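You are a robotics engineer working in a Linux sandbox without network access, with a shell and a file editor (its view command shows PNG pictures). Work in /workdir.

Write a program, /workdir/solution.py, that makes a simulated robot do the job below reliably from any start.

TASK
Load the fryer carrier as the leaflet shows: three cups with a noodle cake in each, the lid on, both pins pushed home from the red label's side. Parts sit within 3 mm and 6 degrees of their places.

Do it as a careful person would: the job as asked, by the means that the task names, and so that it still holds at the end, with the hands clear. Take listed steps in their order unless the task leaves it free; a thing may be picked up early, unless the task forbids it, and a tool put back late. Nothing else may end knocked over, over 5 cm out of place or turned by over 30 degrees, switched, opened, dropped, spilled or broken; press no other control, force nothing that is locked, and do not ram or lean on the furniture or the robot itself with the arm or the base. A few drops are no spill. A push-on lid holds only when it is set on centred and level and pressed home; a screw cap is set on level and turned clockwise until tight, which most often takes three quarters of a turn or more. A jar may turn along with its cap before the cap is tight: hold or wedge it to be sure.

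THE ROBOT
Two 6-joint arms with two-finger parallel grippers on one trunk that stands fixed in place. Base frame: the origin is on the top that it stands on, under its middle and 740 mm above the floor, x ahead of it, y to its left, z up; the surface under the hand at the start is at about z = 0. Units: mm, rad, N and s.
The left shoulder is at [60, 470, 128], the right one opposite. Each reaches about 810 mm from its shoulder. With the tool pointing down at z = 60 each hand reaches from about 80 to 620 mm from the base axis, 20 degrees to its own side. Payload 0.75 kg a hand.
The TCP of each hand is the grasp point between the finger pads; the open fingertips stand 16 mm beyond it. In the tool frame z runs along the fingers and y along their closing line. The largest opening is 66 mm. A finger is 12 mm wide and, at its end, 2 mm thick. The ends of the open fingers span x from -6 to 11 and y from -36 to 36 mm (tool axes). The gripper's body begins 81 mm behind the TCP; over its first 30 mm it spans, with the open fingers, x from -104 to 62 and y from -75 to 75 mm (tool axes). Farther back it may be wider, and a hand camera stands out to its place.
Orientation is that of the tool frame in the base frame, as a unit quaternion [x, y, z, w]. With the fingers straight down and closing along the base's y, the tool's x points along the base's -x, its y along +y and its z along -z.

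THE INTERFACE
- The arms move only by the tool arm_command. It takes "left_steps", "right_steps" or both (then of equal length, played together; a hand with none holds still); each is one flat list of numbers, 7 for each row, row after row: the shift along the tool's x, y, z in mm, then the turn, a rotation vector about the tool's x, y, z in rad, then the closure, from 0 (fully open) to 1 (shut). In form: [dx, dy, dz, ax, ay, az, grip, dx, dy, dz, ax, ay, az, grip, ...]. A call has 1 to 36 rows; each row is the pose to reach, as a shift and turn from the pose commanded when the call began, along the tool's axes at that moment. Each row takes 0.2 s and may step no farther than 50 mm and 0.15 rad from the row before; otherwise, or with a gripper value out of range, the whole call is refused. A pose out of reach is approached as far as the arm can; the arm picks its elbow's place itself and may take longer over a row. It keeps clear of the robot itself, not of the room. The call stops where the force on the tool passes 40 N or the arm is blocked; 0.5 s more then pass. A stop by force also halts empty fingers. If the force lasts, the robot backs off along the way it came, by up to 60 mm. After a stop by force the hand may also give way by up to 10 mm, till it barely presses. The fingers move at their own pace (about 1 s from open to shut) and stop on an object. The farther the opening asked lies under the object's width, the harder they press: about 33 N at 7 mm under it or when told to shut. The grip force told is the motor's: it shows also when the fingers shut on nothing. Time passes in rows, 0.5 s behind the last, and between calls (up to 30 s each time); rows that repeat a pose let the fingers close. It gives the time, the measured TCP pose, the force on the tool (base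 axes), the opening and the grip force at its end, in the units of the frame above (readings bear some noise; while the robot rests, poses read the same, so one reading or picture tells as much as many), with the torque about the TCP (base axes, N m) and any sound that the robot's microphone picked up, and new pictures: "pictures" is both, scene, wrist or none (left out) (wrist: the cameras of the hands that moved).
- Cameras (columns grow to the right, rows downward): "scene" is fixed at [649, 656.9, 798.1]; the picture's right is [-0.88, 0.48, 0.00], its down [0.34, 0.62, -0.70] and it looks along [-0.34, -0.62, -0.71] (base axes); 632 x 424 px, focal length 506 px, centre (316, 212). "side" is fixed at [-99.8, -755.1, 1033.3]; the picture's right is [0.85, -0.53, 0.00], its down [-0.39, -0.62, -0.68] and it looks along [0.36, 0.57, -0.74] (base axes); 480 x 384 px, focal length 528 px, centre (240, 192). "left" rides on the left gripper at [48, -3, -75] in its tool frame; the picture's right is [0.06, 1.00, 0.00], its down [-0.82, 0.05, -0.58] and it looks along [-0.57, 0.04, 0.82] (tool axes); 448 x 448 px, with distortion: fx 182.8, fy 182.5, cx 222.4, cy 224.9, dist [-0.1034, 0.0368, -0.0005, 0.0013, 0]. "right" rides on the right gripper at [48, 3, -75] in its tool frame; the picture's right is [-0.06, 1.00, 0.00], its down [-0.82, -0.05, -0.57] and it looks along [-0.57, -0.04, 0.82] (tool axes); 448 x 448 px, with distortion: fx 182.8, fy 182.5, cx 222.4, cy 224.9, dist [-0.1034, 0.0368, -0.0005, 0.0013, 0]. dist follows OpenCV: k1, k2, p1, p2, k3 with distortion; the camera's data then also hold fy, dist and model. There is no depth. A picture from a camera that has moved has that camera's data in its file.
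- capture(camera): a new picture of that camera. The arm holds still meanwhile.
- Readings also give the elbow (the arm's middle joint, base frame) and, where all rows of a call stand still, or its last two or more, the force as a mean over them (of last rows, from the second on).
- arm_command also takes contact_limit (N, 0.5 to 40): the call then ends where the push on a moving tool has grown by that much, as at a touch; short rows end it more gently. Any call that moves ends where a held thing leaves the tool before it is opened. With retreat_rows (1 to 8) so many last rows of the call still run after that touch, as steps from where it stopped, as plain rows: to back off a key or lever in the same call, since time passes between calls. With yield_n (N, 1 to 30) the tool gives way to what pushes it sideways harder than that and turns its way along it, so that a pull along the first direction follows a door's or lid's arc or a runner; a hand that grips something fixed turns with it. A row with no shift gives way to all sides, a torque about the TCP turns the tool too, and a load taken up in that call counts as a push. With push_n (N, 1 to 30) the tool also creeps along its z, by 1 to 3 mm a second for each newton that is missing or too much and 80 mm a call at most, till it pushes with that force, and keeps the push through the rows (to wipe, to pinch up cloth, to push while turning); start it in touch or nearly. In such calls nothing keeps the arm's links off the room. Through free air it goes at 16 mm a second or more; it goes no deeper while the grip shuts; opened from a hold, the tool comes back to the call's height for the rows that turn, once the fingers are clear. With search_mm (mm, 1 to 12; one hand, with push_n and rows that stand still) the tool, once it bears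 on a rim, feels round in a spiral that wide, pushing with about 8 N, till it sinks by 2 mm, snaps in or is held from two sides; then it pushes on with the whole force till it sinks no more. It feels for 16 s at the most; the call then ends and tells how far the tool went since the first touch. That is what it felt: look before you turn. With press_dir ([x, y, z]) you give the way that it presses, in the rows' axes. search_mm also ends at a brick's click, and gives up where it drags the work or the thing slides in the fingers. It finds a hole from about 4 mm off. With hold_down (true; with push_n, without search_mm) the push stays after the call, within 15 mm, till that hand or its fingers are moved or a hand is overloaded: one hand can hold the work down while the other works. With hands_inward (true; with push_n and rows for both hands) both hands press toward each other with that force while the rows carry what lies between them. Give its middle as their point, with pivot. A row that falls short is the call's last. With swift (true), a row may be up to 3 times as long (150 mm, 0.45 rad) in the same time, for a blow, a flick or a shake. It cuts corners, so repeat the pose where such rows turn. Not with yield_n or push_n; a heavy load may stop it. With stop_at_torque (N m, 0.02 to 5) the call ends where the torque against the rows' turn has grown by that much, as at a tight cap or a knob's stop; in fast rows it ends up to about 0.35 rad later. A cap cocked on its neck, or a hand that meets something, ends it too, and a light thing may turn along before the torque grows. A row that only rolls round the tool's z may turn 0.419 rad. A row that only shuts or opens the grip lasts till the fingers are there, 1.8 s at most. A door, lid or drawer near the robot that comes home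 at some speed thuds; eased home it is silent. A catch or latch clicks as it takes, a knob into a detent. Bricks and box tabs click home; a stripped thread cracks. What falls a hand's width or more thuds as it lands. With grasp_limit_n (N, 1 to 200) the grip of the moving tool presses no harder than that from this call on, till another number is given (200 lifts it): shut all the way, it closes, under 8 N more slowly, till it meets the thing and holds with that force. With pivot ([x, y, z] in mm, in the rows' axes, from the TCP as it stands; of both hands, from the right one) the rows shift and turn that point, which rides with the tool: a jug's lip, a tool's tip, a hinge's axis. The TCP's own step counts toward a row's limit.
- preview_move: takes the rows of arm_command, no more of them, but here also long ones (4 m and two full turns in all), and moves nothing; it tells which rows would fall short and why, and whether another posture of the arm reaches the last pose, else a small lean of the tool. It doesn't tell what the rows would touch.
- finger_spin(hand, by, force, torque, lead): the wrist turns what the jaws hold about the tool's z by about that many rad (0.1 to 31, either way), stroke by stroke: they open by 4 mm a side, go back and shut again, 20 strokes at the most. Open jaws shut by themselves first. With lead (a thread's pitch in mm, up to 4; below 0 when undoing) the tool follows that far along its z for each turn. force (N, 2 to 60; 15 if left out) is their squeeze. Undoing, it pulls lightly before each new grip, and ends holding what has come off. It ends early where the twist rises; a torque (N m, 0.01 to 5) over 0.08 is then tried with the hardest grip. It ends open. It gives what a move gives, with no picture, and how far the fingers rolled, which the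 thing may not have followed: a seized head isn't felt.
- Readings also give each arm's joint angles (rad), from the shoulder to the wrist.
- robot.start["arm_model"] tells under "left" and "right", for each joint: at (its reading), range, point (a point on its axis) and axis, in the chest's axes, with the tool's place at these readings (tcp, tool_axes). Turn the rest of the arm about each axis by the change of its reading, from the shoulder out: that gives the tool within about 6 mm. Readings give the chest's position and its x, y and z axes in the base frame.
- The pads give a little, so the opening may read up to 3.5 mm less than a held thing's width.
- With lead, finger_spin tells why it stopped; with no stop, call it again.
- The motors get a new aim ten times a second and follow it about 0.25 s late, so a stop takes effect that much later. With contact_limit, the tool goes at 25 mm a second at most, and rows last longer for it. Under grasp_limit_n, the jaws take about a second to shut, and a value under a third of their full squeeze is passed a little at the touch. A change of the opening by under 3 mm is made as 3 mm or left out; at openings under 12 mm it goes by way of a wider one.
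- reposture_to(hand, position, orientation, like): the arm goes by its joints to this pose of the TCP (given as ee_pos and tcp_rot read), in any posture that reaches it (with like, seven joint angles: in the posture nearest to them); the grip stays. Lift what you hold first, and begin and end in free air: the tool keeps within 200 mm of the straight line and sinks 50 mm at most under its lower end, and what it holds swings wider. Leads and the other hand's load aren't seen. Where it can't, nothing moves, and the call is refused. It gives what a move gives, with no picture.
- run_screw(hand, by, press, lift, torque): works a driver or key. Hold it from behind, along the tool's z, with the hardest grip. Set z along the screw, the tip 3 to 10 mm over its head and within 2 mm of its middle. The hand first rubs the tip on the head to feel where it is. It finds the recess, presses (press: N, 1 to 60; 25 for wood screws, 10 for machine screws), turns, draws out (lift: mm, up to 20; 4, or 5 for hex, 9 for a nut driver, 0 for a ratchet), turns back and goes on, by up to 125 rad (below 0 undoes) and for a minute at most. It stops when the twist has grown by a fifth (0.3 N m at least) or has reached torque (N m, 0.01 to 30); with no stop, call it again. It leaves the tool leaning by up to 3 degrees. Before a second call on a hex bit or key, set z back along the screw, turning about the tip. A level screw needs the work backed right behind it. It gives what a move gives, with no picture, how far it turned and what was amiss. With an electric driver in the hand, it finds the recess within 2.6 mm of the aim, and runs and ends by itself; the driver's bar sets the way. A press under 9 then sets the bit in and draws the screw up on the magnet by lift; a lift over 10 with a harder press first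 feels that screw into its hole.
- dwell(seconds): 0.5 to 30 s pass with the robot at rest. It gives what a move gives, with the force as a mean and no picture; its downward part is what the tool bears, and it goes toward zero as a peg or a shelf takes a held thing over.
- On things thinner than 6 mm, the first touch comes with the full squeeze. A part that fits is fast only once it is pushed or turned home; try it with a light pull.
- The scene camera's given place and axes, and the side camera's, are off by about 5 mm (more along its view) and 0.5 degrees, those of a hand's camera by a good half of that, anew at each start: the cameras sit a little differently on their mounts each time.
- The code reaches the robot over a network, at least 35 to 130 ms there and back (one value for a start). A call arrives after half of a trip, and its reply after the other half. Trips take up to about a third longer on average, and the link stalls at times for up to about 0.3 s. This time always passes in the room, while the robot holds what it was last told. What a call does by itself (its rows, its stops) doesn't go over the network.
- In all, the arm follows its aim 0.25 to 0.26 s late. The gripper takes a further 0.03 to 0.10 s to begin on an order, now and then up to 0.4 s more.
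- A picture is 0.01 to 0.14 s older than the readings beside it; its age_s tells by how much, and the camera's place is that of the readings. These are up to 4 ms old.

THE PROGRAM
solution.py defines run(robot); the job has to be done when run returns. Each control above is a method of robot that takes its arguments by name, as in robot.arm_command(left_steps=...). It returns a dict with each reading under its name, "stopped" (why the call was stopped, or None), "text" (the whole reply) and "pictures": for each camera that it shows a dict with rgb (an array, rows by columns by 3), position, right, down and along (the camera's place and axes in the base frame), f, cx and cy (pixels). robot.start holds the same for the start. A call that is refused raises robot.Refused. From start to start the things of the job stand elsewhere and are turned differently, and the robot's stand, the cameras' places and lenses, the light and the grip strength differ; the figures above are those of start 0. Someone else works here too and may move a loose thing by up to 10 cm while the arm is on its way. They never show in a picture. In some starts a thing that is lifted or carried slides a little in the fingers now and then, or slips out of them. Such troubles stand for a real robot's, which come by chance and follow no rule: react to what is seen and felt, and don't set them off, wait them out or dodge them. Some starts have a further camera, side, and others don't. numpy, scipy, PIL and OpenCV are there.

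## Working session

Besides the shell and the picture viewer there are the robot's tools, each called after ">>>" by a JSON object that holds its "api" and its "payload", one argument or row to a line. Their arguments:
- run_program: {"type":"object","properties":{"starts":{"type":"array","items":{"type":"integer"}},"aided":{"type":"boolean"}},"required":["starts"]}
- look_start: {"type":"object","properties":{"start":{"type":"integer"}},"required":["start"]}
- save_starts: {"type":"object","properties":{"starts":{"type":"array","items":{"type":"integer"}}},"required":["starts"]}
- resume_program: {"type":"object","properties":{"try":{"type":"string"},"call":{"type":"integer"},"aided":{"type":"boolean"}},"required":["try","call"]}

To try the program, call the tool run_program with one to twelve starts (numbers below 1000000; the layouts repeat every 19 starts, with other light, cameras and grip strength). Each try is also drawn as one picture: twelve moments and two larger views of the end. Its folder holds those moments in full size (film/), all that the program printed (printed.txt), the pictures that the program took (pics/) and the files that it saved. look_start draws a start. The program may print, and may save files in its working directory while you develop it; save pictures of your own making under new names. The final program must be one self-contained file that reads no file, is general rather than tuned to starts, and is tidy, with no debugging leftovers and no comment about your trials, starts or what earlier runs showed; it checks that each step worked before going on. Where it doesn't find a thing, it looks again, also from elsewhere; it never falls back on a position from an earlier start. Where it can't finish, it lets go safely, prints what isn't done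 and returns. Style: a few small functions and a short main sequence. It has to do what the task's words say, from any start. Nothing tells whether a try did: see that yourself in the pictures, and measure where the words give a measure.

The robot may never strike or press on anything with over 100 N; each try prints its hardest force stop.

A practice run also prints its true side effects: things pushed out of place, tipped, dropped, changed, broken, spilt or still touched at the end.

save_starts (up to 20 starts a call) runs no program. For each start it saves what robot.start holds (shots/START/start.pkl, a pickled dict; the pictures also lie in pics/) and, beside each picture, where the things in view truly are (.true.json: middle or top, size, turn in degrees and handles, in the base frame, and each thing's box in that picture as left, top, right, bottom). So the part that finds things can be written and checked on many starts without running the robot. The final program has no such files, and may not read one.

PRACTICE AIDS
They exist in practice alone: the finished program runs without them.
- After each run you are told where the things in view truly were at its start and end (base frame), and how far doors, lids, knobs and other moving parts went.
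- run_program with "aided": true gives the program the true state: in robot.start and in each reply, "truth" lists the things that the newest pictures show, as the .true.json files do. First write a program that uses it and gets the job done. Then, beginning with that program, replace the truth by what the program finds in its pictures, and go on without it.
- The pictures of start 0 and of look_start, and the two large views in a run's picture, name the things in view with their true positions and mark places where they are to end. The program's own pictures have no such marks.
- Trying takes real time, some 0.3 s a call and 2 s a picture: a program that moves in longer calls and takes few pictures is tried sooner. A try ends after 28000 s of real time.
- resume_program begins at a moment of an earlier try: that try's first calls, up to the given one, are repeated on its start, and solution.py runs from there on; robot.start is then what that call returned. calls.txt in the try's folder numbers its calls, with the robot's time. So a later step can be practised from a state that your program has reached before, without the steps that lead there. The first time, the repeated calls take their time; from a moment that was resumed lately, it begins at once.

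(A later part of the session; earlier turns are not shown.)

```bash
cd /workdir && cat src/p6_search.py src/p7_moves.py
```

```text
# ---------------------------------------------------------------- finding things

# Bearing from the left shoulder, radius and pitch; the right arm mirrors them.
LOOKOUTS = [(bearing, 220, 0.05) for bearing in (-0.05, -0.7, -1.35, -2.0)] \
    + [(bearing, 400, 0.25) for bearing in (-1.25, -0.85, -0.45, -0.05)]
# Back from a thing, aside of it, height, heading and pitch.
VANTAGES = ((30, 0, 200, 0, 0), (10, 30, 150, 1.2, 0), (10, -30, 150, -1.2, 0), (110, 0, 145, 0, 0.3),
            (50, 0, 145, 0.4, -0.1))
PARTS = (CARRIER, LID, CAKE, CUP, PIN)


def look_around(cell):
    """Pictures of the whole table, from places that differ a little each time."""
    views = []
    for arm in cell.arms:
        for bearing, radius, pitch in LOOKOUTS + RANDOM.uniform(-1, 1, (len(LOOKOUTS), 3)) * (0.06, 10, 0.03):
            facing = flat(*arm.shoulder[:2], 0, bearing * np.sign(arm.shoulder[1]))
            cell.go_above(arm, facing @ hand_down((radius, 0, 310), RANDOM.uniform(-0.2, 0.2), pitch))
            views.append(cell.capture(arm))
        cell.park(arm)
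    return views + [cell.capture(name) for name in cell.fixed_cameras]


def edge_support(view, kind, marks, yaws, step):
    """How well the kind's outline lies on edges, for each yaw and each place of its mark on a grid."""
    back, outline = inv(view.camera()), kind.outline(np.array((0, 0, 2000)))
    outline = outline[np.linspace(0, len(outline) - 1, 48).astype(int)]
    marks = np.float32(carry(back, marks))
    chosen = view.shows(marks)
    if kind.colour:
        coloured = ~chosen | (view.colour(kind.colour)[view.cells(marks)] > 0.6)
        patches = cv2.connectedComponents(np.uint8(np.pad(coloured, 1, constant_values=True)))[1]
        chosen &= coloured & (np.bincount(patches.ravel())[patches[1:-1, 1:-1]] * step ** 2 < 8000)
    support = np.zeros((len(yaws), *chosen.shape), np.float32)
    edges = view.edge_map(kind.layer, 2.5 if step < 6 else 4)
    batches = np.array_split(np.argwhere(chosen), 1 + chosen.sum() // 3000)
    for (k, yaw), batch in itertools.product(enumerate(yaws), batches):
        turn = (back @ flat(0, 0, 0, yaw))[:3, :3].T
        points = marks[*batch.T, None] + np.float32((outline[:, :3] - kind.mark) @ turn)
        along = view.project(points + np.float32(outline[:, 3:] @ turn)) - view.project(points)
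        direction = np.round(np.arctan2(along[..., 0], -along[..., 1]) / np.pi * 12).astype(int) % 12
        support[k, *batch.T] = edges[*view.cells(points), direction].mean(1)
    return np.maximum(support, 0) ** 2


def likely_spots(views, kind):
    """Rough spots on the table, first those that the views together speak for most."""
    step = np.clip(kind.radius / 14, 4, 16)
    marks = np.mgrid[-200:760:step, -620:620:step, :1][..., 0].T + (0, 0, kind.mark[2] + kind.rest)
    yaws = kind.yaws(0, 1.2 * step / kind.radius)
    supports = (edge_support(view, kind, marks, yaws, step) for view in views)
    total = sum(maximum_filter(support, (1, 3, 3)) + 0.3 * support for support in supports)
    while total.max() > 0.01:
        k, *cell = np.unravel_index(total.argmax(), total.shape)
        yield flat(*marks[*cell, :2], 0, yaws[k]) @ flat(*-kind.mark[:2])
        total[:, norm(marks - marks[*cell], axis=2) < 10 + kind.radius / 3] = 0


def shown_length(view, thing):
    """How many pixels of a thing's outline a view shows; much less where it cuts the outline off."""
    local = inv(view.camera()) @ thing.pose()
    points, _, _, lengths, _ = view.strokes(local, thing.kind.outline(inv(local)[:3, 3]))
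    shown = view.shows(points)
    return lengths @ shown * shown.mean() ** 2


def clearest(cell, views, thing):
    lengths = {view: shown_length(view, thing) for view in views if view.arm}
    least = max(40, 0.3 * max(lengths.values(), default=0))
    clear = sorted((view for view in lengths if lengths[view] > least), key=lengths.get, reverse=True)
    return [view for arm in cell.arms for view in [view for view in clear if view.arm is arm][:3 + 2 * thing.dropped]]


def is_bare(cell, thing, spot):
    """Whether the thing could be at the spot without being inside another."""
    together = cell.known(CAKE if thing.kind is DISH else DISH)
    return cell.room_for(thing.kind, spot, [thing, *together]) > -10


def confirm(cell, views, thing, spot):
    """Take the thing to be near the spot if the hands' clearest views agree; True if they leave no doubt.

    One that fell may be tipped.
    """
    before, options = copy.deepcopy(vars(cell.belief)), []
    in_dish = any((abs((inv(dish.pose()) @ spot)[:2, 3]) < (122, 92)).all() for dish in cell.known(DISH))
    spot = flat(*spot[:2, 3], DISH_FLOOR * in_dish, yaw_of(spot))
    thing.put(spot, 0, 0)
    views = clearest(cell, views, thing)
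    tipped = [(tilt, yaw) for tilt in (LYING, np.pi) * thing.dropped for yaw in thing.kind.yaws(tilt, np.pi / 6)]
    for tilt, yaw in [(0, 0), *tipped]:
        thing.put(spot @ flat(0, 0, 0, yaw), 8 + thing.kind.radius / 20, 12 if tilt else 5, tilt)
        fits = [cell.observe(view, thing, 2, 1) for view in views]
        if sum(map(bool, fits)) > 0.4 * len(fits) and is_bare(cell, thing, thing.spot()):
            on_edges, length = sum(fit.score * fit.length for fit in fits), sum(fit.length for fit in fits)
            options.append((0.55 * length - on_edges, tilt, on_edges > GOOD * length + 40, dict(vars(cell.belief))))
        vars(cell.belief).update(copy.deepcopy(before))
    if not options:
        thing.lose()
        return False
    _, thing.tilt, sure, learnt = cheapest(options)
    vars(cell.belief).update(learnt)
    return sure


def examine(cell, thing):
    """Make sure of a thing from close by."""
    arm = cell.nearest_arm(thing.pose())
    if not confirm(cell, [cell.capture(arm) for _ in visit(cell, arm, thing)], thing, thing.spot()):
        thing.lose()


def identify(cell, views, kinds):
    """Find the missing things of these kinds in the views."""
    for kind in filter(cell.missing, kinds):
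        spots, spare_tries = likely_spots(views, kind), 4
        for thing in cell.missing(kind):
            while spare_tries and not thing.found and (spot := next(spots, None)) is not None:
                if is_bare(cell, thing, spot):
                    if not confirm(cell, views, thing, spot) and thing.found:
                        examine(cell, thing)
                    spare_tries -= not thing.found


def search(cell, views, kinds):
    """Look, and look again from elsewhere, for the missing things of these kinds; returns the last views."""
    for rounds_left in (2, 1, 0):
        identify(cell, views, kinds if views else ())
        if rounds_left and any(map(cell.missing, kinds)):
            views = look_around(cell)
        else:
            break
    if not cell.carrier.found:
        raise Setback("the carrier is not found")
    return views


def visit(cell, arm, thing):
    """Take the hand to places that show a thing from several sides, and yield at each."""
    for back, aside, height, heading, pitch in VANTAGES:
        centre = thing.pose()[:3, 3]
        radius = min(norm((centre - arm.shoulder)[:2]), 570) - back
        facing = flat(*arm.shoulder[:2], 0, arm.bearing(centre))
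        for dodge in ((0, 0), (0, 50), (0, -50), (-40, 80), (-40, -80), (0, 120), (0, -120)):
            pose = facing @ flat(*dodge) @ hand_down((radius, aside, height), heading, pitch)
            joints = arm.solve(pose)
            if joints is not None and cell.clearance(arm.hull(joints, OPEN)) > 25:
                cell.park(cell.other(arm))
                cell.travel(arm, pose)
                yield
                break


def calibrate(cell, arm):
    """Learn the arm's errors by looking at the carrier from several sides."""
    seen = [bool(cell.observe(cell.capture(arm), cell.carrier, 1, 0.5)) for _ in visit(cell, arm, cell.carrier)]
    if sum(seen) < 3 or not any(seen[-2:]):
        cell.carrier.lose()
        raise Setback("the carrier is not seen well")


# ---------------------------------------------------------------- choosing grasps

# Height and heading of the pinch on the part, the width felt, the openings asked for around it and on it,
# the force limit, and the height over its seat at which the part is lined up.
Grasp = collections.namedtuple("Grasp", "height heading width opening closing force entry")
GRASPS = {CUP: Grasp(33, 0, 55, OPEN, 0, 22, 20), CAKE: Grasp(27, 0, 42, OPEN, 42, 4, 46),
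          LID: Grasp(17, np.pi / 2, 15.6, 40, 0, 200, 31), PIN: Grasp(1.5, 0, 17.5, 31, 0, 200, 0)}
PINCH = frame((2.5, 0, 10))
PITCHES = (0.05, 0.25, 0.45, 0.62, 0.78, 0.9)
# A way to have a part at its goal, and a plan to pick a part up for that way.
Way = collections.namedtuple("Way", "cost arm grip spot tilt roll brace", defaults=(None, 0, 0, None))
Plan = collections.namedtuple("Plan", "cost way thing grip")


def grip_on(kind, pitch, reverse=False):
    """The tool's pose in the part's frame."""
    return hand_down((0, 0, GRASPS[kind].height), GRASPS[kind].heading + np.pi * reverse, pitch) @ inv(PINCH)


def effort(cell, arm, pose, gap, ignore=(), lean=False):
    """How awkward a pose of the hand is; infinite where it can't be taken. With lean it may be tilted to reach."""
    stretch = arm.stretch(pose)
    joints = arm.solve(pose) if 150 < stretch < STRETCH + (25 if lean else -5) and pose[2, 2] < -0.3 else None
    if joints is None or arm.solve(raised(pose, CRUISE - pose[2, 3]), joints) is None:
        return np.inf
    hull = arm.hull(joints, gap)
    room = cell.clearance(hull, ignore)
    if room < 1:
        return np.inf
    cramp = max(10 - distance_to(hull, drum(108, 0, 98, *arm.shoulder[:2])).min(), 0) / 3
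    strain = max(stretch - 520, 0) / 30 + max(stretch - STRETCH, 0) / 4 + abs(joints[3]) + (joints[5] / 2.7) ** 6
    doubt = sum(2 * np.exp(-norm(joints - posture) ** 2 / 0.25) for posture in arm.troubled)
    return 10 / room + cramp + strain + doubt + np.arccos(-pose[2, 2])


def best_turn(cell, arm, thing, pose, grip, lean=False):
    """The easiest way to have the part at a pose with this grip: its effort, and the turn about the upright."""
    turns = [flat(0, 0, 0, 2 * np.pi * k / thing.kind.turns) for k in range(thing.kind.turns)]
    gap = GRASPS[thing.kind].opening
    return cheapest((effort(cell, arm, pose @ turn @ grip, gap, [thing], lean), turn) for turn in turns)


def holds_on(cell, kind):
    """Each arm with each grip that it may take on a part."""
    pitches = (-0.45, -0.25) * (kind is PIN) + PITCHES
    return [(arm, grip_on(kind, pitch, reverse)) for arm in cell.arms for pitch in pitches
            for reverse in {False, kind is PIN}]


def ways_to(cell, thing, spot, holds, tilt=0):
    pose = spot @ thing.kind.resting(tilt)
    ways = [Way(best_turn(cell, arm, thing, pose, grip)[0], arm, grip, spot, tilt) for arm, grip in holds]
    return [way for way in ways if way.cost < np.inf]


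def plan_pick(cell, thing, pose, ways):
    best = Plan(np.inf, None, thing, None)
    for way in sorted(ways, key=lambda way: way.cost):
        if way.cost < best.cost:
            cost, turn = best_turn(cell, way.arm, thing, pose, way.grip, lean=True)
            best = cheapest([best, Plan(way.cost + cost, way, thing, turn @ way.grip)])
    return best


def free_spots(cell, thing):
    """Bare places for the part, first those that both arms reach best."""
    places = sorted(itertools.product(range(70, 500, 30), range(-300, 301, 30)),
                    key=lambda place: max(norm(place - arm.shoulder[:2]) for arm in cell.arms))
    for place, yaw in itertools.product(places, thing.kind.yaws(0, np.pi / 4)):
        if cell.room_for(thing.kind, flat(*place, 0, yaw), [thing]) > 25:
            yield flat(*place, 0, yaw)


def plan_relay(cell, things, ways):
    """The pick that brings a part to a spot from which it can go one of the ways; its cost is that of both moves."""
    options, kind = [], things[0].kind
    for spot in itertools.islice(free_spots(cell, things[0]), 400):
        onward = plan_pick(cell, things[0], spot @ kind.resting(), ways).cost
        if onward < np.inf:
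            there = ways_to(cell, things[0], spot, holds_on(cell, kind))
            plan = cheapest(plan_pick(cell, thing, thing.pose(), there) for thing in things)
            options.append(plan._replace(cost=plan.cost + onward))
        if len(options) >= 16:
            break
    return cheapest(options)


def plan_turn(cell, thing):
    """The pick that sets a tipped part upright or, where there is none, lays it so that there is."""
    holds = [(arm, grip_on(thing.kind, side * pitch)) for arm in cell.arms for side in (1, -1)
             for pitch in (0.62, 0.78, 0.9, 1.05, LYING, 2.36)]
    spots = list(itertools.islice(free_spots(cell, thing), 0, 40, 10))
    upright, lying = [way for spot in spots for way in ways_to(cell, thing, spot, holds)], []
    plan = plan_pick(cell, thing, thing.pose(), upright)
    for spot, yaw in itertools.product(spots if plan.cost > 8 else (), thing.kind.yaws(LYING, np.pi / 3)):
        spot = spot @ flat(0, 0, 0, yaw)
        onward = plan_pick(cell, thing, spot @ thing.kind.resting(LYING), upright).cost
        if onward < 8:
            lying += [way._replace(cost=way.cost + onward) for way in ways_to(cell, thing, spot, holds, LYING)]
    return cheapest([plan, plan_pick(cell, thing, thing.pose(), lying)])


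# ---------------------------------------------------------------- handling

def yellow_share(view, cake, height=CAKE_HEIGHT, radius=12):
    """How yellow the view is along a ring round the cake's axis."""
    ring = carry(inv(view.camera()) @ cake.pose(), circle(np.array((0, 0, height)), radius)[:, :3])
    shown = view.shows(ring)
    return view.colour("yellow")[view.cells(ring[shown])].mean() if shown.mean() > 0.5 else 0


def is_holding(arm, view):
    """The gap tells, but not of a cake: the fingers are not shut on it, which would crush it."""
    if arm.load.kind is CAKE:
        return yellow_share(view, arm.load) > 0.5
    return abs(arm.gap - GRASPS[arm.load.kind].width) < 6


def check_load(cell, arm, view, play=(0.4, 0.4, 0.4), sliding=3):
    """Measure how the part sits in the fingers: as grasped or slid down, unless a turn fits clearly better."""
    thing, guess, fits = arm.load, arm.pose() @ arm.grasped, []
    pinch, down = inv(arm.grasped) @ PINCH, np.r_[guess[2, :3], 0, 0, 0]
    for margin, cov in ((0, moved_spread(pinch, spread(play, (1, 0.7, 1))) + sliding ** 2 * np.outer(down, down)),
                        (0.12, moved_spread(pinch, spread((7, 0.4, 7), (1, 15, 1))))):
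        pose, score = cell.measure(view, thing, guess, cov)
        if score > GOOD:
            fits.append((margin - score, margin, inv(arm.pose()) @ pose))
    if not fits or not is_holding(arm, view):
        raise Setback(f"the {thing.kind.name} has slipped")
    _, turned, thing.seat = cheapest(fits)
    if turned or not sliding:
        arm.grasped = thing.seat


def look(cell, arm, thing, shift=4, degrees=2):
    """Check the hand's load and the place of a thing on the table in a new picture."""
    view = cell.capture(arm)
    if arm.load:
        check_load(cell, arm, view)
    if shown_length(view, thing) > 5 and not (cell.observe(view, thing, shift, degrees)
                                              or cell.observe(view, thing, 12, 8)):
        thing.lose()
        raise Setback(f"the {thing.kind.name} is not where it was")
    return view


def lower(arm, pose, within=1.5):
    """Go down to a pose without overshooting it; False if the hand is held up."""
    if arm.pose()[2, 3] > pose[2, 3] + 12:
        arm.slide(raised(pose, 7), 6)
    for _ in range(4):
        arm.slide(pose, 4)
        if arm.pose()[2, 3] < pose[2, 3] + within:
            return True
    return False


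def pick(cell, plan):
    arm, thing, grasp = plan.way.arm, plan.thing, GRASPS[plan.thing.kind]
    over = carry(thing.pose(), thing.kind.points)[:, 2].max() - (thing.pose() @ plan.grip @ PINCH)[2, 3] + 18
    cell.go_above(arm, thing.pose() @ plan.grip)
    arm.set_fingers(grasp.opening)
    planned = thing.pose()
    look(cell, arm, thing, 6, 4)
    arm.slide(raised(thing.pose() @ plan.grip, over + 15), 20)
    look(cell, arm, thing)
    pose = thing.pose() @ plan.grip
    if norm((thing.pose() - planned)[:3, 3]) > 3 and effort(cell, arm, pose, arm.gap, [thing], True) == np.inf:
        raise Setback(f"the {thing.kind.name} needs another grasp")
    arm.settle(raised(pose, over), (1.5, 1.5, 4))
    if not lower(arm, pose, 2):
        raise Setback(f"the hand doesn't get down to the {thing.kind.name}")
    arm.settle(pose, (2, 2, 2), 3)
    arm.set_fingers(grasp.closing, grasp.force)
    if abs(arm.gap - grasp.width) > 5:
        raise Setback(f"the {thing.kind.name} was missed")
    arm.load, arm.grasped = thing, twist(step_of(inv(arm.pose()) @ pose) * (1, 0, 1, 0, 1, 0)) @ inv(plan.grip)
    thing.attach(arm, arm.grasped)
    check_load(cell, arm, cell.capture(arm), (1.5, 0.4, 1), 0)
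    arm.rise(pose[2, 3] + 40, 8)


def feel_in(arm, pose):
    """Go down to a pose just inside an opening, circling where the part is held up on the rim."""
    for radius in (2, 3.5):
        arm.slide(pose, 3)
        if arm.pose()[2, 3] > pose[2, 3] + 3.5:
            arm.wiggle(radius)
        if arm.pose()[2, 3] <= pose[2, 3] + 3.5:
            return True
    return False


def let_go(arm):
    grasp = GRASPS[arm.load.kind]
    arm.set_fingers(grasp.opening)
    if grasp.width + 10 < arm.gap < grasp.opening - 5:
        arm.set_fingers(arm.gap - 3)
    arm.load = None
    arm.rise(arm.pose()[2, 3] + 65)


def put_down(cell, arm, spot, tilt=0):
    thing, pose = arm.load, spot @ arm.load.kind.resting(tilt)
    pose = pose @ best_turn(cell, arm, thing, pose, inv(thing.seat))[1]
    cell.go_above(arm, pose @ inv(thing.seat))
    arm.slide(raised(pose @ inv(thing.seat), 30), 15)
    check_load(cell, arm, cell.capture(arm))
    lower(arm, raised(pose @ inv(thing.seat), -0.5))
    thing.put(spot, 4, 3, tilt)
    let_go(arm)


def move(cell, plan):
    if not plan.way:
        raise Setback(f"no way to move the {plan.thing.kind.name}")
    pick(cell, plan)
    put_down(cell, plan.way.arm, plan.way.spot, plan.way.tilt)


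def empty_hand(cell, arm):
    """Set the arm's load down on the nearest bare place."""
    if arm.load:
        spots = sorted(free_spots(cell, arm.load), key=lambda spot: norm((spot - arm.pose())[:2, 3]))
        for tilt, spot in itertools.product((0, LYING), spots):
            if cheapest(ways_to(cell, arm.load, spot, [(arm, inv(arm.load.seat))], tilt))[0] < 5:
                return put_down(cell, arm, spot, tilt)
        raise Setback(f"no room to set the {arm.load.kind.name} down")


def stand_up(cell, thing):
    """Turn a part that fell until it is seen to stand upright."""
    for _ in range(4):
        examine(cell, thing)
        if not thing.found:
            break
        if not thing.tilt:
            thing.dropped = False
            return
        move(cell, plan_turn(cell, thing))
    raise Setback(f"the {thing.kind.name} doesn't stand upright")


def fetch(cell, kind, ways_for):
    """Get a part into a hand, held for one of the ways that ways_for(holds) gives; returns that way."""
    for arm in cell.arms:
        if arm.load and arm.load.kind is kind and not arm.load.dropped:
            if ways := ways_for([(arm, inv(arm.load.seat))]):
                return cheapest(ways)
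        empty_hand(cell, arm)
    loose = [thing for thing in cell.known(kind) if not thing.holder]
    for thing in loose:
        if thing.dropped:
            stand_up(cell, thing)
    ways = ways_for(holds_on(cell, kind))
    if not loose or not ways:
        raise Setback(f"the {kind.name}'s place is out of reach" if loose else f"no {kind.name} is found")
    plan = cheapest(plan_pick(cell, thing, thing.pose(), ways) for thing in loose)
    if plan.cost > cheapest(ways).cost + 4 and (relay := plan_relay(cell, loose, ways))[0] + 1.5 < plan.cost:
        move(cell, relay)
        plan = plan_pick(cell, relay.thing, relay.thing.pose(), ways)
    if not plan.way:
        raise Setback(f"no way to reach the {kind.name}")
    pick(cell, plan)
    return plan.way
```

```bash
cd /workdir && cat src/p8_job.py
```

```text
# ---------------------------------------------------------------- the steps of the job

MIDDLE = (280, 0)


def pin_seat(y, depth=SHANK, roll=0):
    return frame((depth - 8 - PIN_TIP, y, HOLE), (roll, 0, 0))


def depth_of(seat):
    return seat[0, 3] + 8 + PIN_TIP


def seated(cell, kind, y):
    return next((thing for thing in cell.known(kind)
                 if thing.holder is cell.carrier and abs(thing.seat[1, 3] - y) < 20), None)


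def is_in_place(cell, view, thing):
    if thing.kind is CAKE:
        return yellow_share(view, thing) > 0.5
    pose, score = cell.measure(view, thing, thing.pose(), spread(1.5, 1.5))
    off = step_of(inv(thing.pose()) @ pose)
    return score > GOOD and norm(off[:2]) < 5 and abs(off[2]) < 7 and norm(off[3:5]) < 0.1


def sits_at(cell, arm, thing, seat, from_here):
    """The view, taken at once or from another side, that shows a part at its seat in the carrier, or None."""
    thing.attach(cell.carrier, seat)
    for _ in itertools.chain([None] * from_here, visit(cell, arm, thing)):
        if is_in_place(cell, view := look(cell, arm, cell.carrier), thing):
            return view
    thing.lose()
    return None


def close_on_carrier(cell, arm, grip, opening, closing=0, force=200):
    """Bring the open fingers down to a pose on the carrier, and close them."""
    cell.go_above(arm, cell.carrier.pose() @ grip)
    arm.set_fingers(opening)
    look(cell, arm, cell.carrier)
    arm.slide(raised(cell.carrier.pose() @ grip, 30), 15)
    look(cell, arm, cell.carrier)
    pose = cell.carrier.pose() @ grip
    arm.settle(raised(pose, 20), (1, 1, 2))
    lower(arm, raised(pose, 1), 1.5)
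    arm.settle(pose, (1.5, 1.5, 0.9), 5)
    arm.set_fingers(closing, force)
    arm.send([np.zeros(6)] * 3)
    cell.carrier.loosen(4, 2)


def coax_in(cell, cake, view):
    """While a cake is seen caught on its cup's rim, centre it between the fingers from one side after another."""
    headings = [0, np.pi / 2, np.pi / 4, 3 * np.pi / 4]
    while yellow_share(view, cake, RIM - cake.seat[2, 3], 27) > 0.16:
        if not headings:
            raise Setback("the cake is caught on the rim")
        over_rim = flat(0, cake.seat[1, 3], RIM + 10, headings.pop())
        grips = [over_rim @ hand_down((0, 0, 0), heading + aside, pitch) @ inv(PINCH)
                 for heading in (0, np.pi) for aside in (0, -0.3, 0.3) for pitch in PITCHES]
        cost, arm, grip = cheapest((effort(cell, arm, cell.carrier.pose() @ grip, OPEN), arm, grip)
                                   for arm in cell.arms for grip in grips)
        if cost < np.inf:
            close_on_carrier(cell, arm, grip, OPEN, 46, GRASPS[CAKE].force)
            arm.set_fingers(OPEN)
            arm.rise(arm.pose()[2, 3] + 65)
            view = look(cell, arm, cell.carrier)


def bring(cell, kind, seat):
    """Bring a cup, a cake or the lid to its seat and let go of it; returns the arm and the part."""
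    lowest = cell.carrier.pose() @ raised(seat, 25 * (kind is CAKE))
    arm = fetch(cell, kind, functools.partial(ways_to, cell, Thing(Belief(), kind), lowest)).arm
    thing, entry = arm.load, GRASPS[kind].entry
    turn = best_turn(cell, arm, thing, lowest, inv(thing.seat))[1]

    def goal(above=0, aside=0):
        return cell.carrier.pose() @ flat(aside, 0, above) @ seat @ turn @ inv(thing.seat)

    cell.go_above(arm, goal(0, -70 * (kind is LID)))
    look(cell, arm, cell.carrier)
    if kind is LID:
        arm.slide(goal(max(entry + 10, arm.pose()[2, 3] - goal()[2, 3] - 15)), 15)
    arm.slide(goal(entry + 10), 15)
    look(cell, arm, cell.carrier)
    arm.settle(goal(entry), (0.8, 0.8, 2.5), 10)
    cell.carrier.loosen(1, 0.5)
    if kind is CAKE:
        release = goal(RIM + 5 - carry(goal(), hand_points(42))[:, 2].min())
        arrived = lower(arm, release, 3) and arm.settle(release, (1.2, 1.2, 2), 5)
        arrived = arrived or norm(gap_between(release, arm.pose())[:3]) < 3
    else:
        arrived = feel_in(arm, goal(entry - 13)) and lower(arm, goal(-1), 3)
        check_load(cell, arm, cell.capture(arm))
        arrived = arrived and (inv(cell.carrier.pose()) @ thing.pose())[2, 3] < seat[2, 3] + 4
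    if not arrived:
        raise Setback(f"the {kind.name} doesn't go in")
    thing.attach(cell.carrier, seat @ turn)
    let_go(arm)
    return arm, thing


def set_in(cell, kind, y, height):
    """Fill a seat, unless a part that got away already sits in it."""
    seat = flat(0, y, height)
    stray = seated(cell, kind, y) or next(iter(cell.missing(kind)), None)
    view = stray and sits_at(cell, cell.nearest_arm(cell.carrier.pose() @ seat), stray, seat, False)
    view = view or sits_at(cell, *bring(cell, kind, seat), seat, True)
    if not view:
        raise Setback(f"the {kind.name} doesn't sit in its place")
    if kind is CAKE:
        coax_in(cell, seated(cell, CAKE, y), view)


def braces(cell, arm, y):
    """Ways to press the shut fingers on the lid, the nearer to the post the better: cost, pose and hull."""
    tips, options = inv(frame(FINGER[1] * (1, 0, 1))), []
    points = [(0, along, RIM + (31 if abs(along) < 28 else 4)) for along in (-75, -42, -15, 15, 42, 75)]
    for point, heading, pitch in itertools.product(points, np.arange(12) * np.pi / 6, (0.2, 0.45, 0.65, 0.85)):
        grip = hand_down(point, heading, pitch) @ tips
        cost = effort(cell, arm, cell.carrier.pose() @ raised(grip, 8), 0) + abs(point[1] - y) / 35
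        if cost < np.inf and (joints := arm.solve(cell.carrier.pose() @ grip)) is not None:
            options.append((cost, grip, arm.hull(joints, 0)))
    return sorted(options, key=lambda option: option[0])


def ways_to_post(cell, y, holds):
    """Ways to feed a pin into the post while the other hand holds the carrier down."""
    ways, braces_of, gap = [], functools.cache(lambda arm: braces(cell, arm, y)), GRASPS[PIN].opening
    for (arm, grip), roll in itertools.product(holds, (0, -0.25, 0.25)):
        poses = [cell.carrier.pose() @ raised(pin_seat(y, depth, roll), up) @ grip
                 for depth, up in ((20, 0), (-12, 0), (-12, 70))]
        cost = max(effort(cell, arm, pose, gap) for pose in poses) + 6 * abs(roll) + 3 * (grip[0, 0] > 0)
        if cost < np.inf:
            hull, best = np.vstack([arm.hull(arm.solve(pose), gap) for pose in poses]), (np.inf,)
            for more, hold, other_hull in braces_of(cell.other(arm)):
                room = room_between(hull, other_hull) if more < best[0] else 0
                best = cheapest([best, (more + 10 / room if room > 1 else np.inf, hold)])
            ways += [Way(cost + best[0], arm, grip, roll=roll, brace=best[1])] if best[0] < np.inf else []
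    return ways


def brace(cell, arm, grip):
    """Hold the carrier down by pressing the shut fingers on the lid."""
    cell.go_above(arm, cell.carrier.pose() @ grip)
    look(cell, arm, cell.carrier)
    arm.set_fingers(0, 10)
    pose = cell.carrier.pose() @ grip
    arm.slide(raised(pose, 45), 15)
    arm.settle(raised(pose, 35), (3, 3, 5))
    arm.bracing = True
    lower(arm, pose, 2)
    arm.send([np.zeros(6)] * 10, push_n=25, hold_down=True, press_dir=[float(v) for v in -arm.pose()[2, :3]])
    cell.carrier.loosen(6, 1.5)


def unbrace(arm):
    if arm.bracing:
        arm.bracing = False
        arm.rise(CRUISE - 10)
        arm.set_fingers(OPEN)


def feed_pin(cell, arm, y, roll, lift):
    """Push the pin at its hole for as long as it advances, giving way up and down; returns how deep it got."""
    seat, depths = arm.load.seat, []

    def goal(depth):
        return cell.carrier.pose() @ raised(pin_seat(y, depth, roll), lift) @ inv(seat)

    def reached():
        return depth_of(inv(cell.carrier.pose()) @ arm.pose() @ seat)

    arm.settle(goal(-2.5), (1.2, 1.2, 0.7), 8, carry(seat, (PIN_TIP, 0, 0)))
    while True:
        for _ in range(2):
            arm.slide(goal(reached() + 3), 3)
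        upward = cell.reply[arm.side + "_force"][2]
        lift += 0.3 * (np.clip(upward, -9, 9) - np.clip(upward, -4, 4))
        look(cell, arm, cell.carrier)
        depths.append(reached())
        if norm(step_of(inv(seat) @ arm.load.seat)[3:]) > 0.25:
            raise Setback("the pin has turned in the fingers")
        missed = len(depths) > 1 and depths[-1] < 1.5
        if missed or depths[-1] > 18 or len(depths) > 3 and depths[-1] < depths[-4] + 2.5:
            return depths[-1]


def look_across(cell, arm):
    """Measure the held pin's height and slope, which its own hand's camera tells badly, with the other camera."""
    view, pin = cell.capture(cell.other(arm)), arm.load
    if shown_length(view, pin) > 40 and cell.observe(view, cell.carrier, 1, 0.5):
        pose, score = cell.measure(view, pin, pin.pose(), spread((1.5, 0.4, 2.5), (2, 5, 0.5)))
        if score > GOOD:
            pin.seat = inv(arm.pose()) @ pose


def draw_back(cell, arm):
    depth = depth_of(inv(cell.carrier.pose()) @ arm.pose() @ arm.grasped)
    arm.settle(flat(*cell.carrier.pose()[:2, 0] * -max(1.5 * depth + 9, 1)) @ arm.pose(), 2.5, 5)


def insert_pin(cell, arm, y, roll):
    """Put the pin so far into its post that the gripper can span its head and the post."""
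    def before_hole(distance):
        return cell.carrier.pose() @ pin_seat(y, -distance, roll) @ inv(arm.load.seat)

    cell.go_above(arm, before_hole(12))
    look(cell, arm, cell.carrier)
    arm.slide(raised(before_hole(12), 12), 15)
    arm.slide(before_hole(9), 3)
    for lift in (0, 2, -2, 4, -4):
        look(cell, arm, cell.carrier)
        look_across(cell, arm)
        try:
            depth = feed_pin(cell, arm, y, roll, lift)
        except Setback:
            draw_back(cell, arm)
            raise
        if depth > 12:
            arm.load.attach(cell.carrier, pin_seat(y, depth, roll))
            return let_go(arm)
        draw_back(cell, arm)
    raise Setback("the pin doesn't go in")


def plan_squeeze(cell, y, depth):
    """The arm and its pose on the carrier for one finger on the pin's head and one behind the post, over the hole."""
    span = 16 + PIN_HEAD + PIN_TIP - depth
    grips = [frame((8 - span / 2, y, HOLE), (tilt, 0, 0)) @ frame(turn=(0, -0.11, 0))
             @ hand_down((0, 0, 3), heading) @ frame((-3.5, 0, -16))
             for tilt in np.linspace(-0.75, 0.75, 11) for heading in (-np.pi / 2, np.pi / 2)]
    return cheapest((effort(cell, arm, cell.carrier.pose() @ grip, OPEN, cell.known(PIN)), arm, grip)
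                    for arm in cell.arms for grip in grips)


def squeeze_pin(cell, pin, y):
    """Push the pin home; the fingers' gap and a picture tell that it is."""
    cost, arm, grip = plan_squeeze(cell, y, depth_of(pin.seat))
    if cost == np.inf:
        raise Setback("a pin is out of reach")
    close_on_carrier(cell, arm, grip, OPEN)
    gap = arm.gap
    arm.set_fingers(min(gap + 12, OPEN))
    arm.rise(arm.pose()[2, 3] + 45, 8)
    view = look(cell, arm, cell.carrier)
    pose, score = cell.measure(view, pin, cell.carrier.pose() @ pin_seat(y), spread((6, 1, 1), (12, 2, 2)))
    if score > GOOD:
        pin.seat = flat((inv(cell.carrier.pose()) @ pose)[0, 3], y, HOLE)
    elif gap < 30:
        pin.lose()
    if score <= GOOD or not 38 < gap < 41.5 or depth_of(pin.seat) < SHANK - 2:
        raise Setback("the pin is not home")


def pin_effort(cell, posts, shift):
    """How awkward the worst of these posts would be with the carrier shifted."""
    cell.belief.state[cell.carrier.slot] += shift
    pose, riders = cell.carrier.pose(), [thing for thing in cell.things if cell.carrier in (thing, thing.holder)]
    cost = np.inf
    if not any(shift) or cell.room_for(CARRIER, pose, riders) > 8:
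        cost = max(plan_squeeze(cell, y, 20)[0]
                   + (0 if seated(cell, PIN, y) else cheapest(ways_to_post(cell, y, holds_on(cell, PIN)))[0])
                   for y in posts)
        cost = min(cost, 100 + norm(pose[:2, 3] - MIDDLE))
    cell.belief.state[cell.carrier.slot] -= shift
    return cost


def ease_carrier(cell, posts):
    """Where a post can't be worked on well, draw the carrier a little way by the lid's knob."""
    cost, lid = pin_effort(cell, posts, np.zeros(3)), seated(cell, LID, 0)
    if cost < (100 if cell.carrier_drawn else 15):
        return
    shifts = [35 * np.array((np.cos(angle), np.sin(angle), 0)) for angle in np.arange(8) * np.pi / 4]
    eased, shift = cheapest((pin_effort(cell, posts, shift), shift) for shift in shifts)
    if eased + 2 < cost:
        ways = ways_to(cell, lid, raised(frame(shift) @ lid.pose(), 10), holds_on(cell, LID))
        plan = plan_pick(cell, lid, lid.pose(), ways)
        if not plan.way:
            raise Setback("the carrier can't be drawn nearer")
        arm = plan.way.arm
        close_on_carrier(cell, arm, lid.seat @ plan.grip, GRASPS[LID].opening)
        arm.slide(frame(shift) @ arm.pose(), 4)
        cell.carrier.put(frame(shift) @ cell.carrier.pose(), 6, 4)
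        cell.carrier_drawn = True
        arm.set_fingers(GRASPS[LID].opening)
        arm.rise(arm.pose()[2, 3] + 65)
        look(cell, arm, cell.carrier)


def lock(cell, y):
    for arm in cell.arms:
        empty_hand(cell, arm)
    ease_carrier(cell, [post for post in POSTS if post >= y])
    if not seated(cell, PIN, y):
        way = fetch(cell, PIN, functools.partial(ways_to_post, cell, y))
        brace(cell, cell.other(way.arm), way.brace)
        insert_pin(cell, way.arm, y, way.roll)
        cell.park(way.arm)
        unbrace(cell.other(way.arm))
    squeeze_pin(cell, seated(cell, PIN, y), y)


def get_ready(cell):
    """Find everything, and calibrate both arms on the carrier."""
    for thing in cell.things:
        thing.lose()
    views = search(cell, [], (CARRIER,))
    identify(cell, views, (LEAFLET,))
    for arm in cell.arms:
        calibrate(cell, arm)
    identify(cell, views, (LEAFLET, DISH))
    search(cell, views, PARTS)


def clear_hand(cell, arm):
    """Lift the hand clear, letting go of anything but a load that it holds well."""
    unbrace(arm)
    for height, wider in ((0, 15), (CRUISE + 40, OPEN)):
        arm.rise(height)
        if arm.load and not is_holding(arm, cell.capture(arm)):
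            arm.load.lose()
            arm.load.dropped, arm.load = arm.load.kind.turns == ROUND, None
        if not arm.load and arm.gap < OPEN - 5:
            arm.set_fingers(min(arm.gap + wider, OPEN))


def recover(cell):
    """Get the hands clear and look for whatever has been lost."""
    cell.moved_last.troubled.append(cell.moved_last.joints)
    for arm in sorted(cell.arms, key=lambda arm: arm.bracing):
        clear_hand(cell, arm)
    search(cell, [cell.capture(arm) for arm in cell.arms], PARTS)


def withdraw(cell):
    for arm in cell.arms:
        empty_hand(cell, arm)
        cell.park(arm)


def works(cell, step, *arguments):
    try:
        step(cell, *arguments)
    except (Setback, cell.robot.Refused, np.linalg.LinAlgError) as trouble:
        print("Setback:", trouble)
        return False
    return True


def attempt(cell, step, *arguments):
    """Try a step until it works, recovering in between; False if it never does."""
    for _ in range(7):
        if works(cell, step, *arguments):
            return True
        if not any(works(cell, recover) for _ in range(3)):
            break
    return False


def run(robot):
    cell = Cell(robot)
    for arm in cell.arms:
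        find_fingers(cell, arm, View(robot.start["pictures"][arm.side], arm))
    steps = [("finding the parts", get_ready),
             *[(f"cup {k}", set_in, CUP, y, FLOOR) for k, y in enumerate(WELLS, 1)],
             *[(f"cake {k}", set_in, CAKE, y, FLOOR + 3.5) for k, y in enumerate(WELLS, 1)],
             ("lid", set_in, LID, 0, RIM),
             *[(f"pin {k}", lock, y) for k, y in enumerate(POSTS, 1)]]
    while steps and attempt(cell, *steps[0][1:]):
        print("Done:", steps.pop(0)[0])
    if steps:
        print("Not done:", ", ".join(step[0] for step in steps))
    attempt(cell, withdraw)
```

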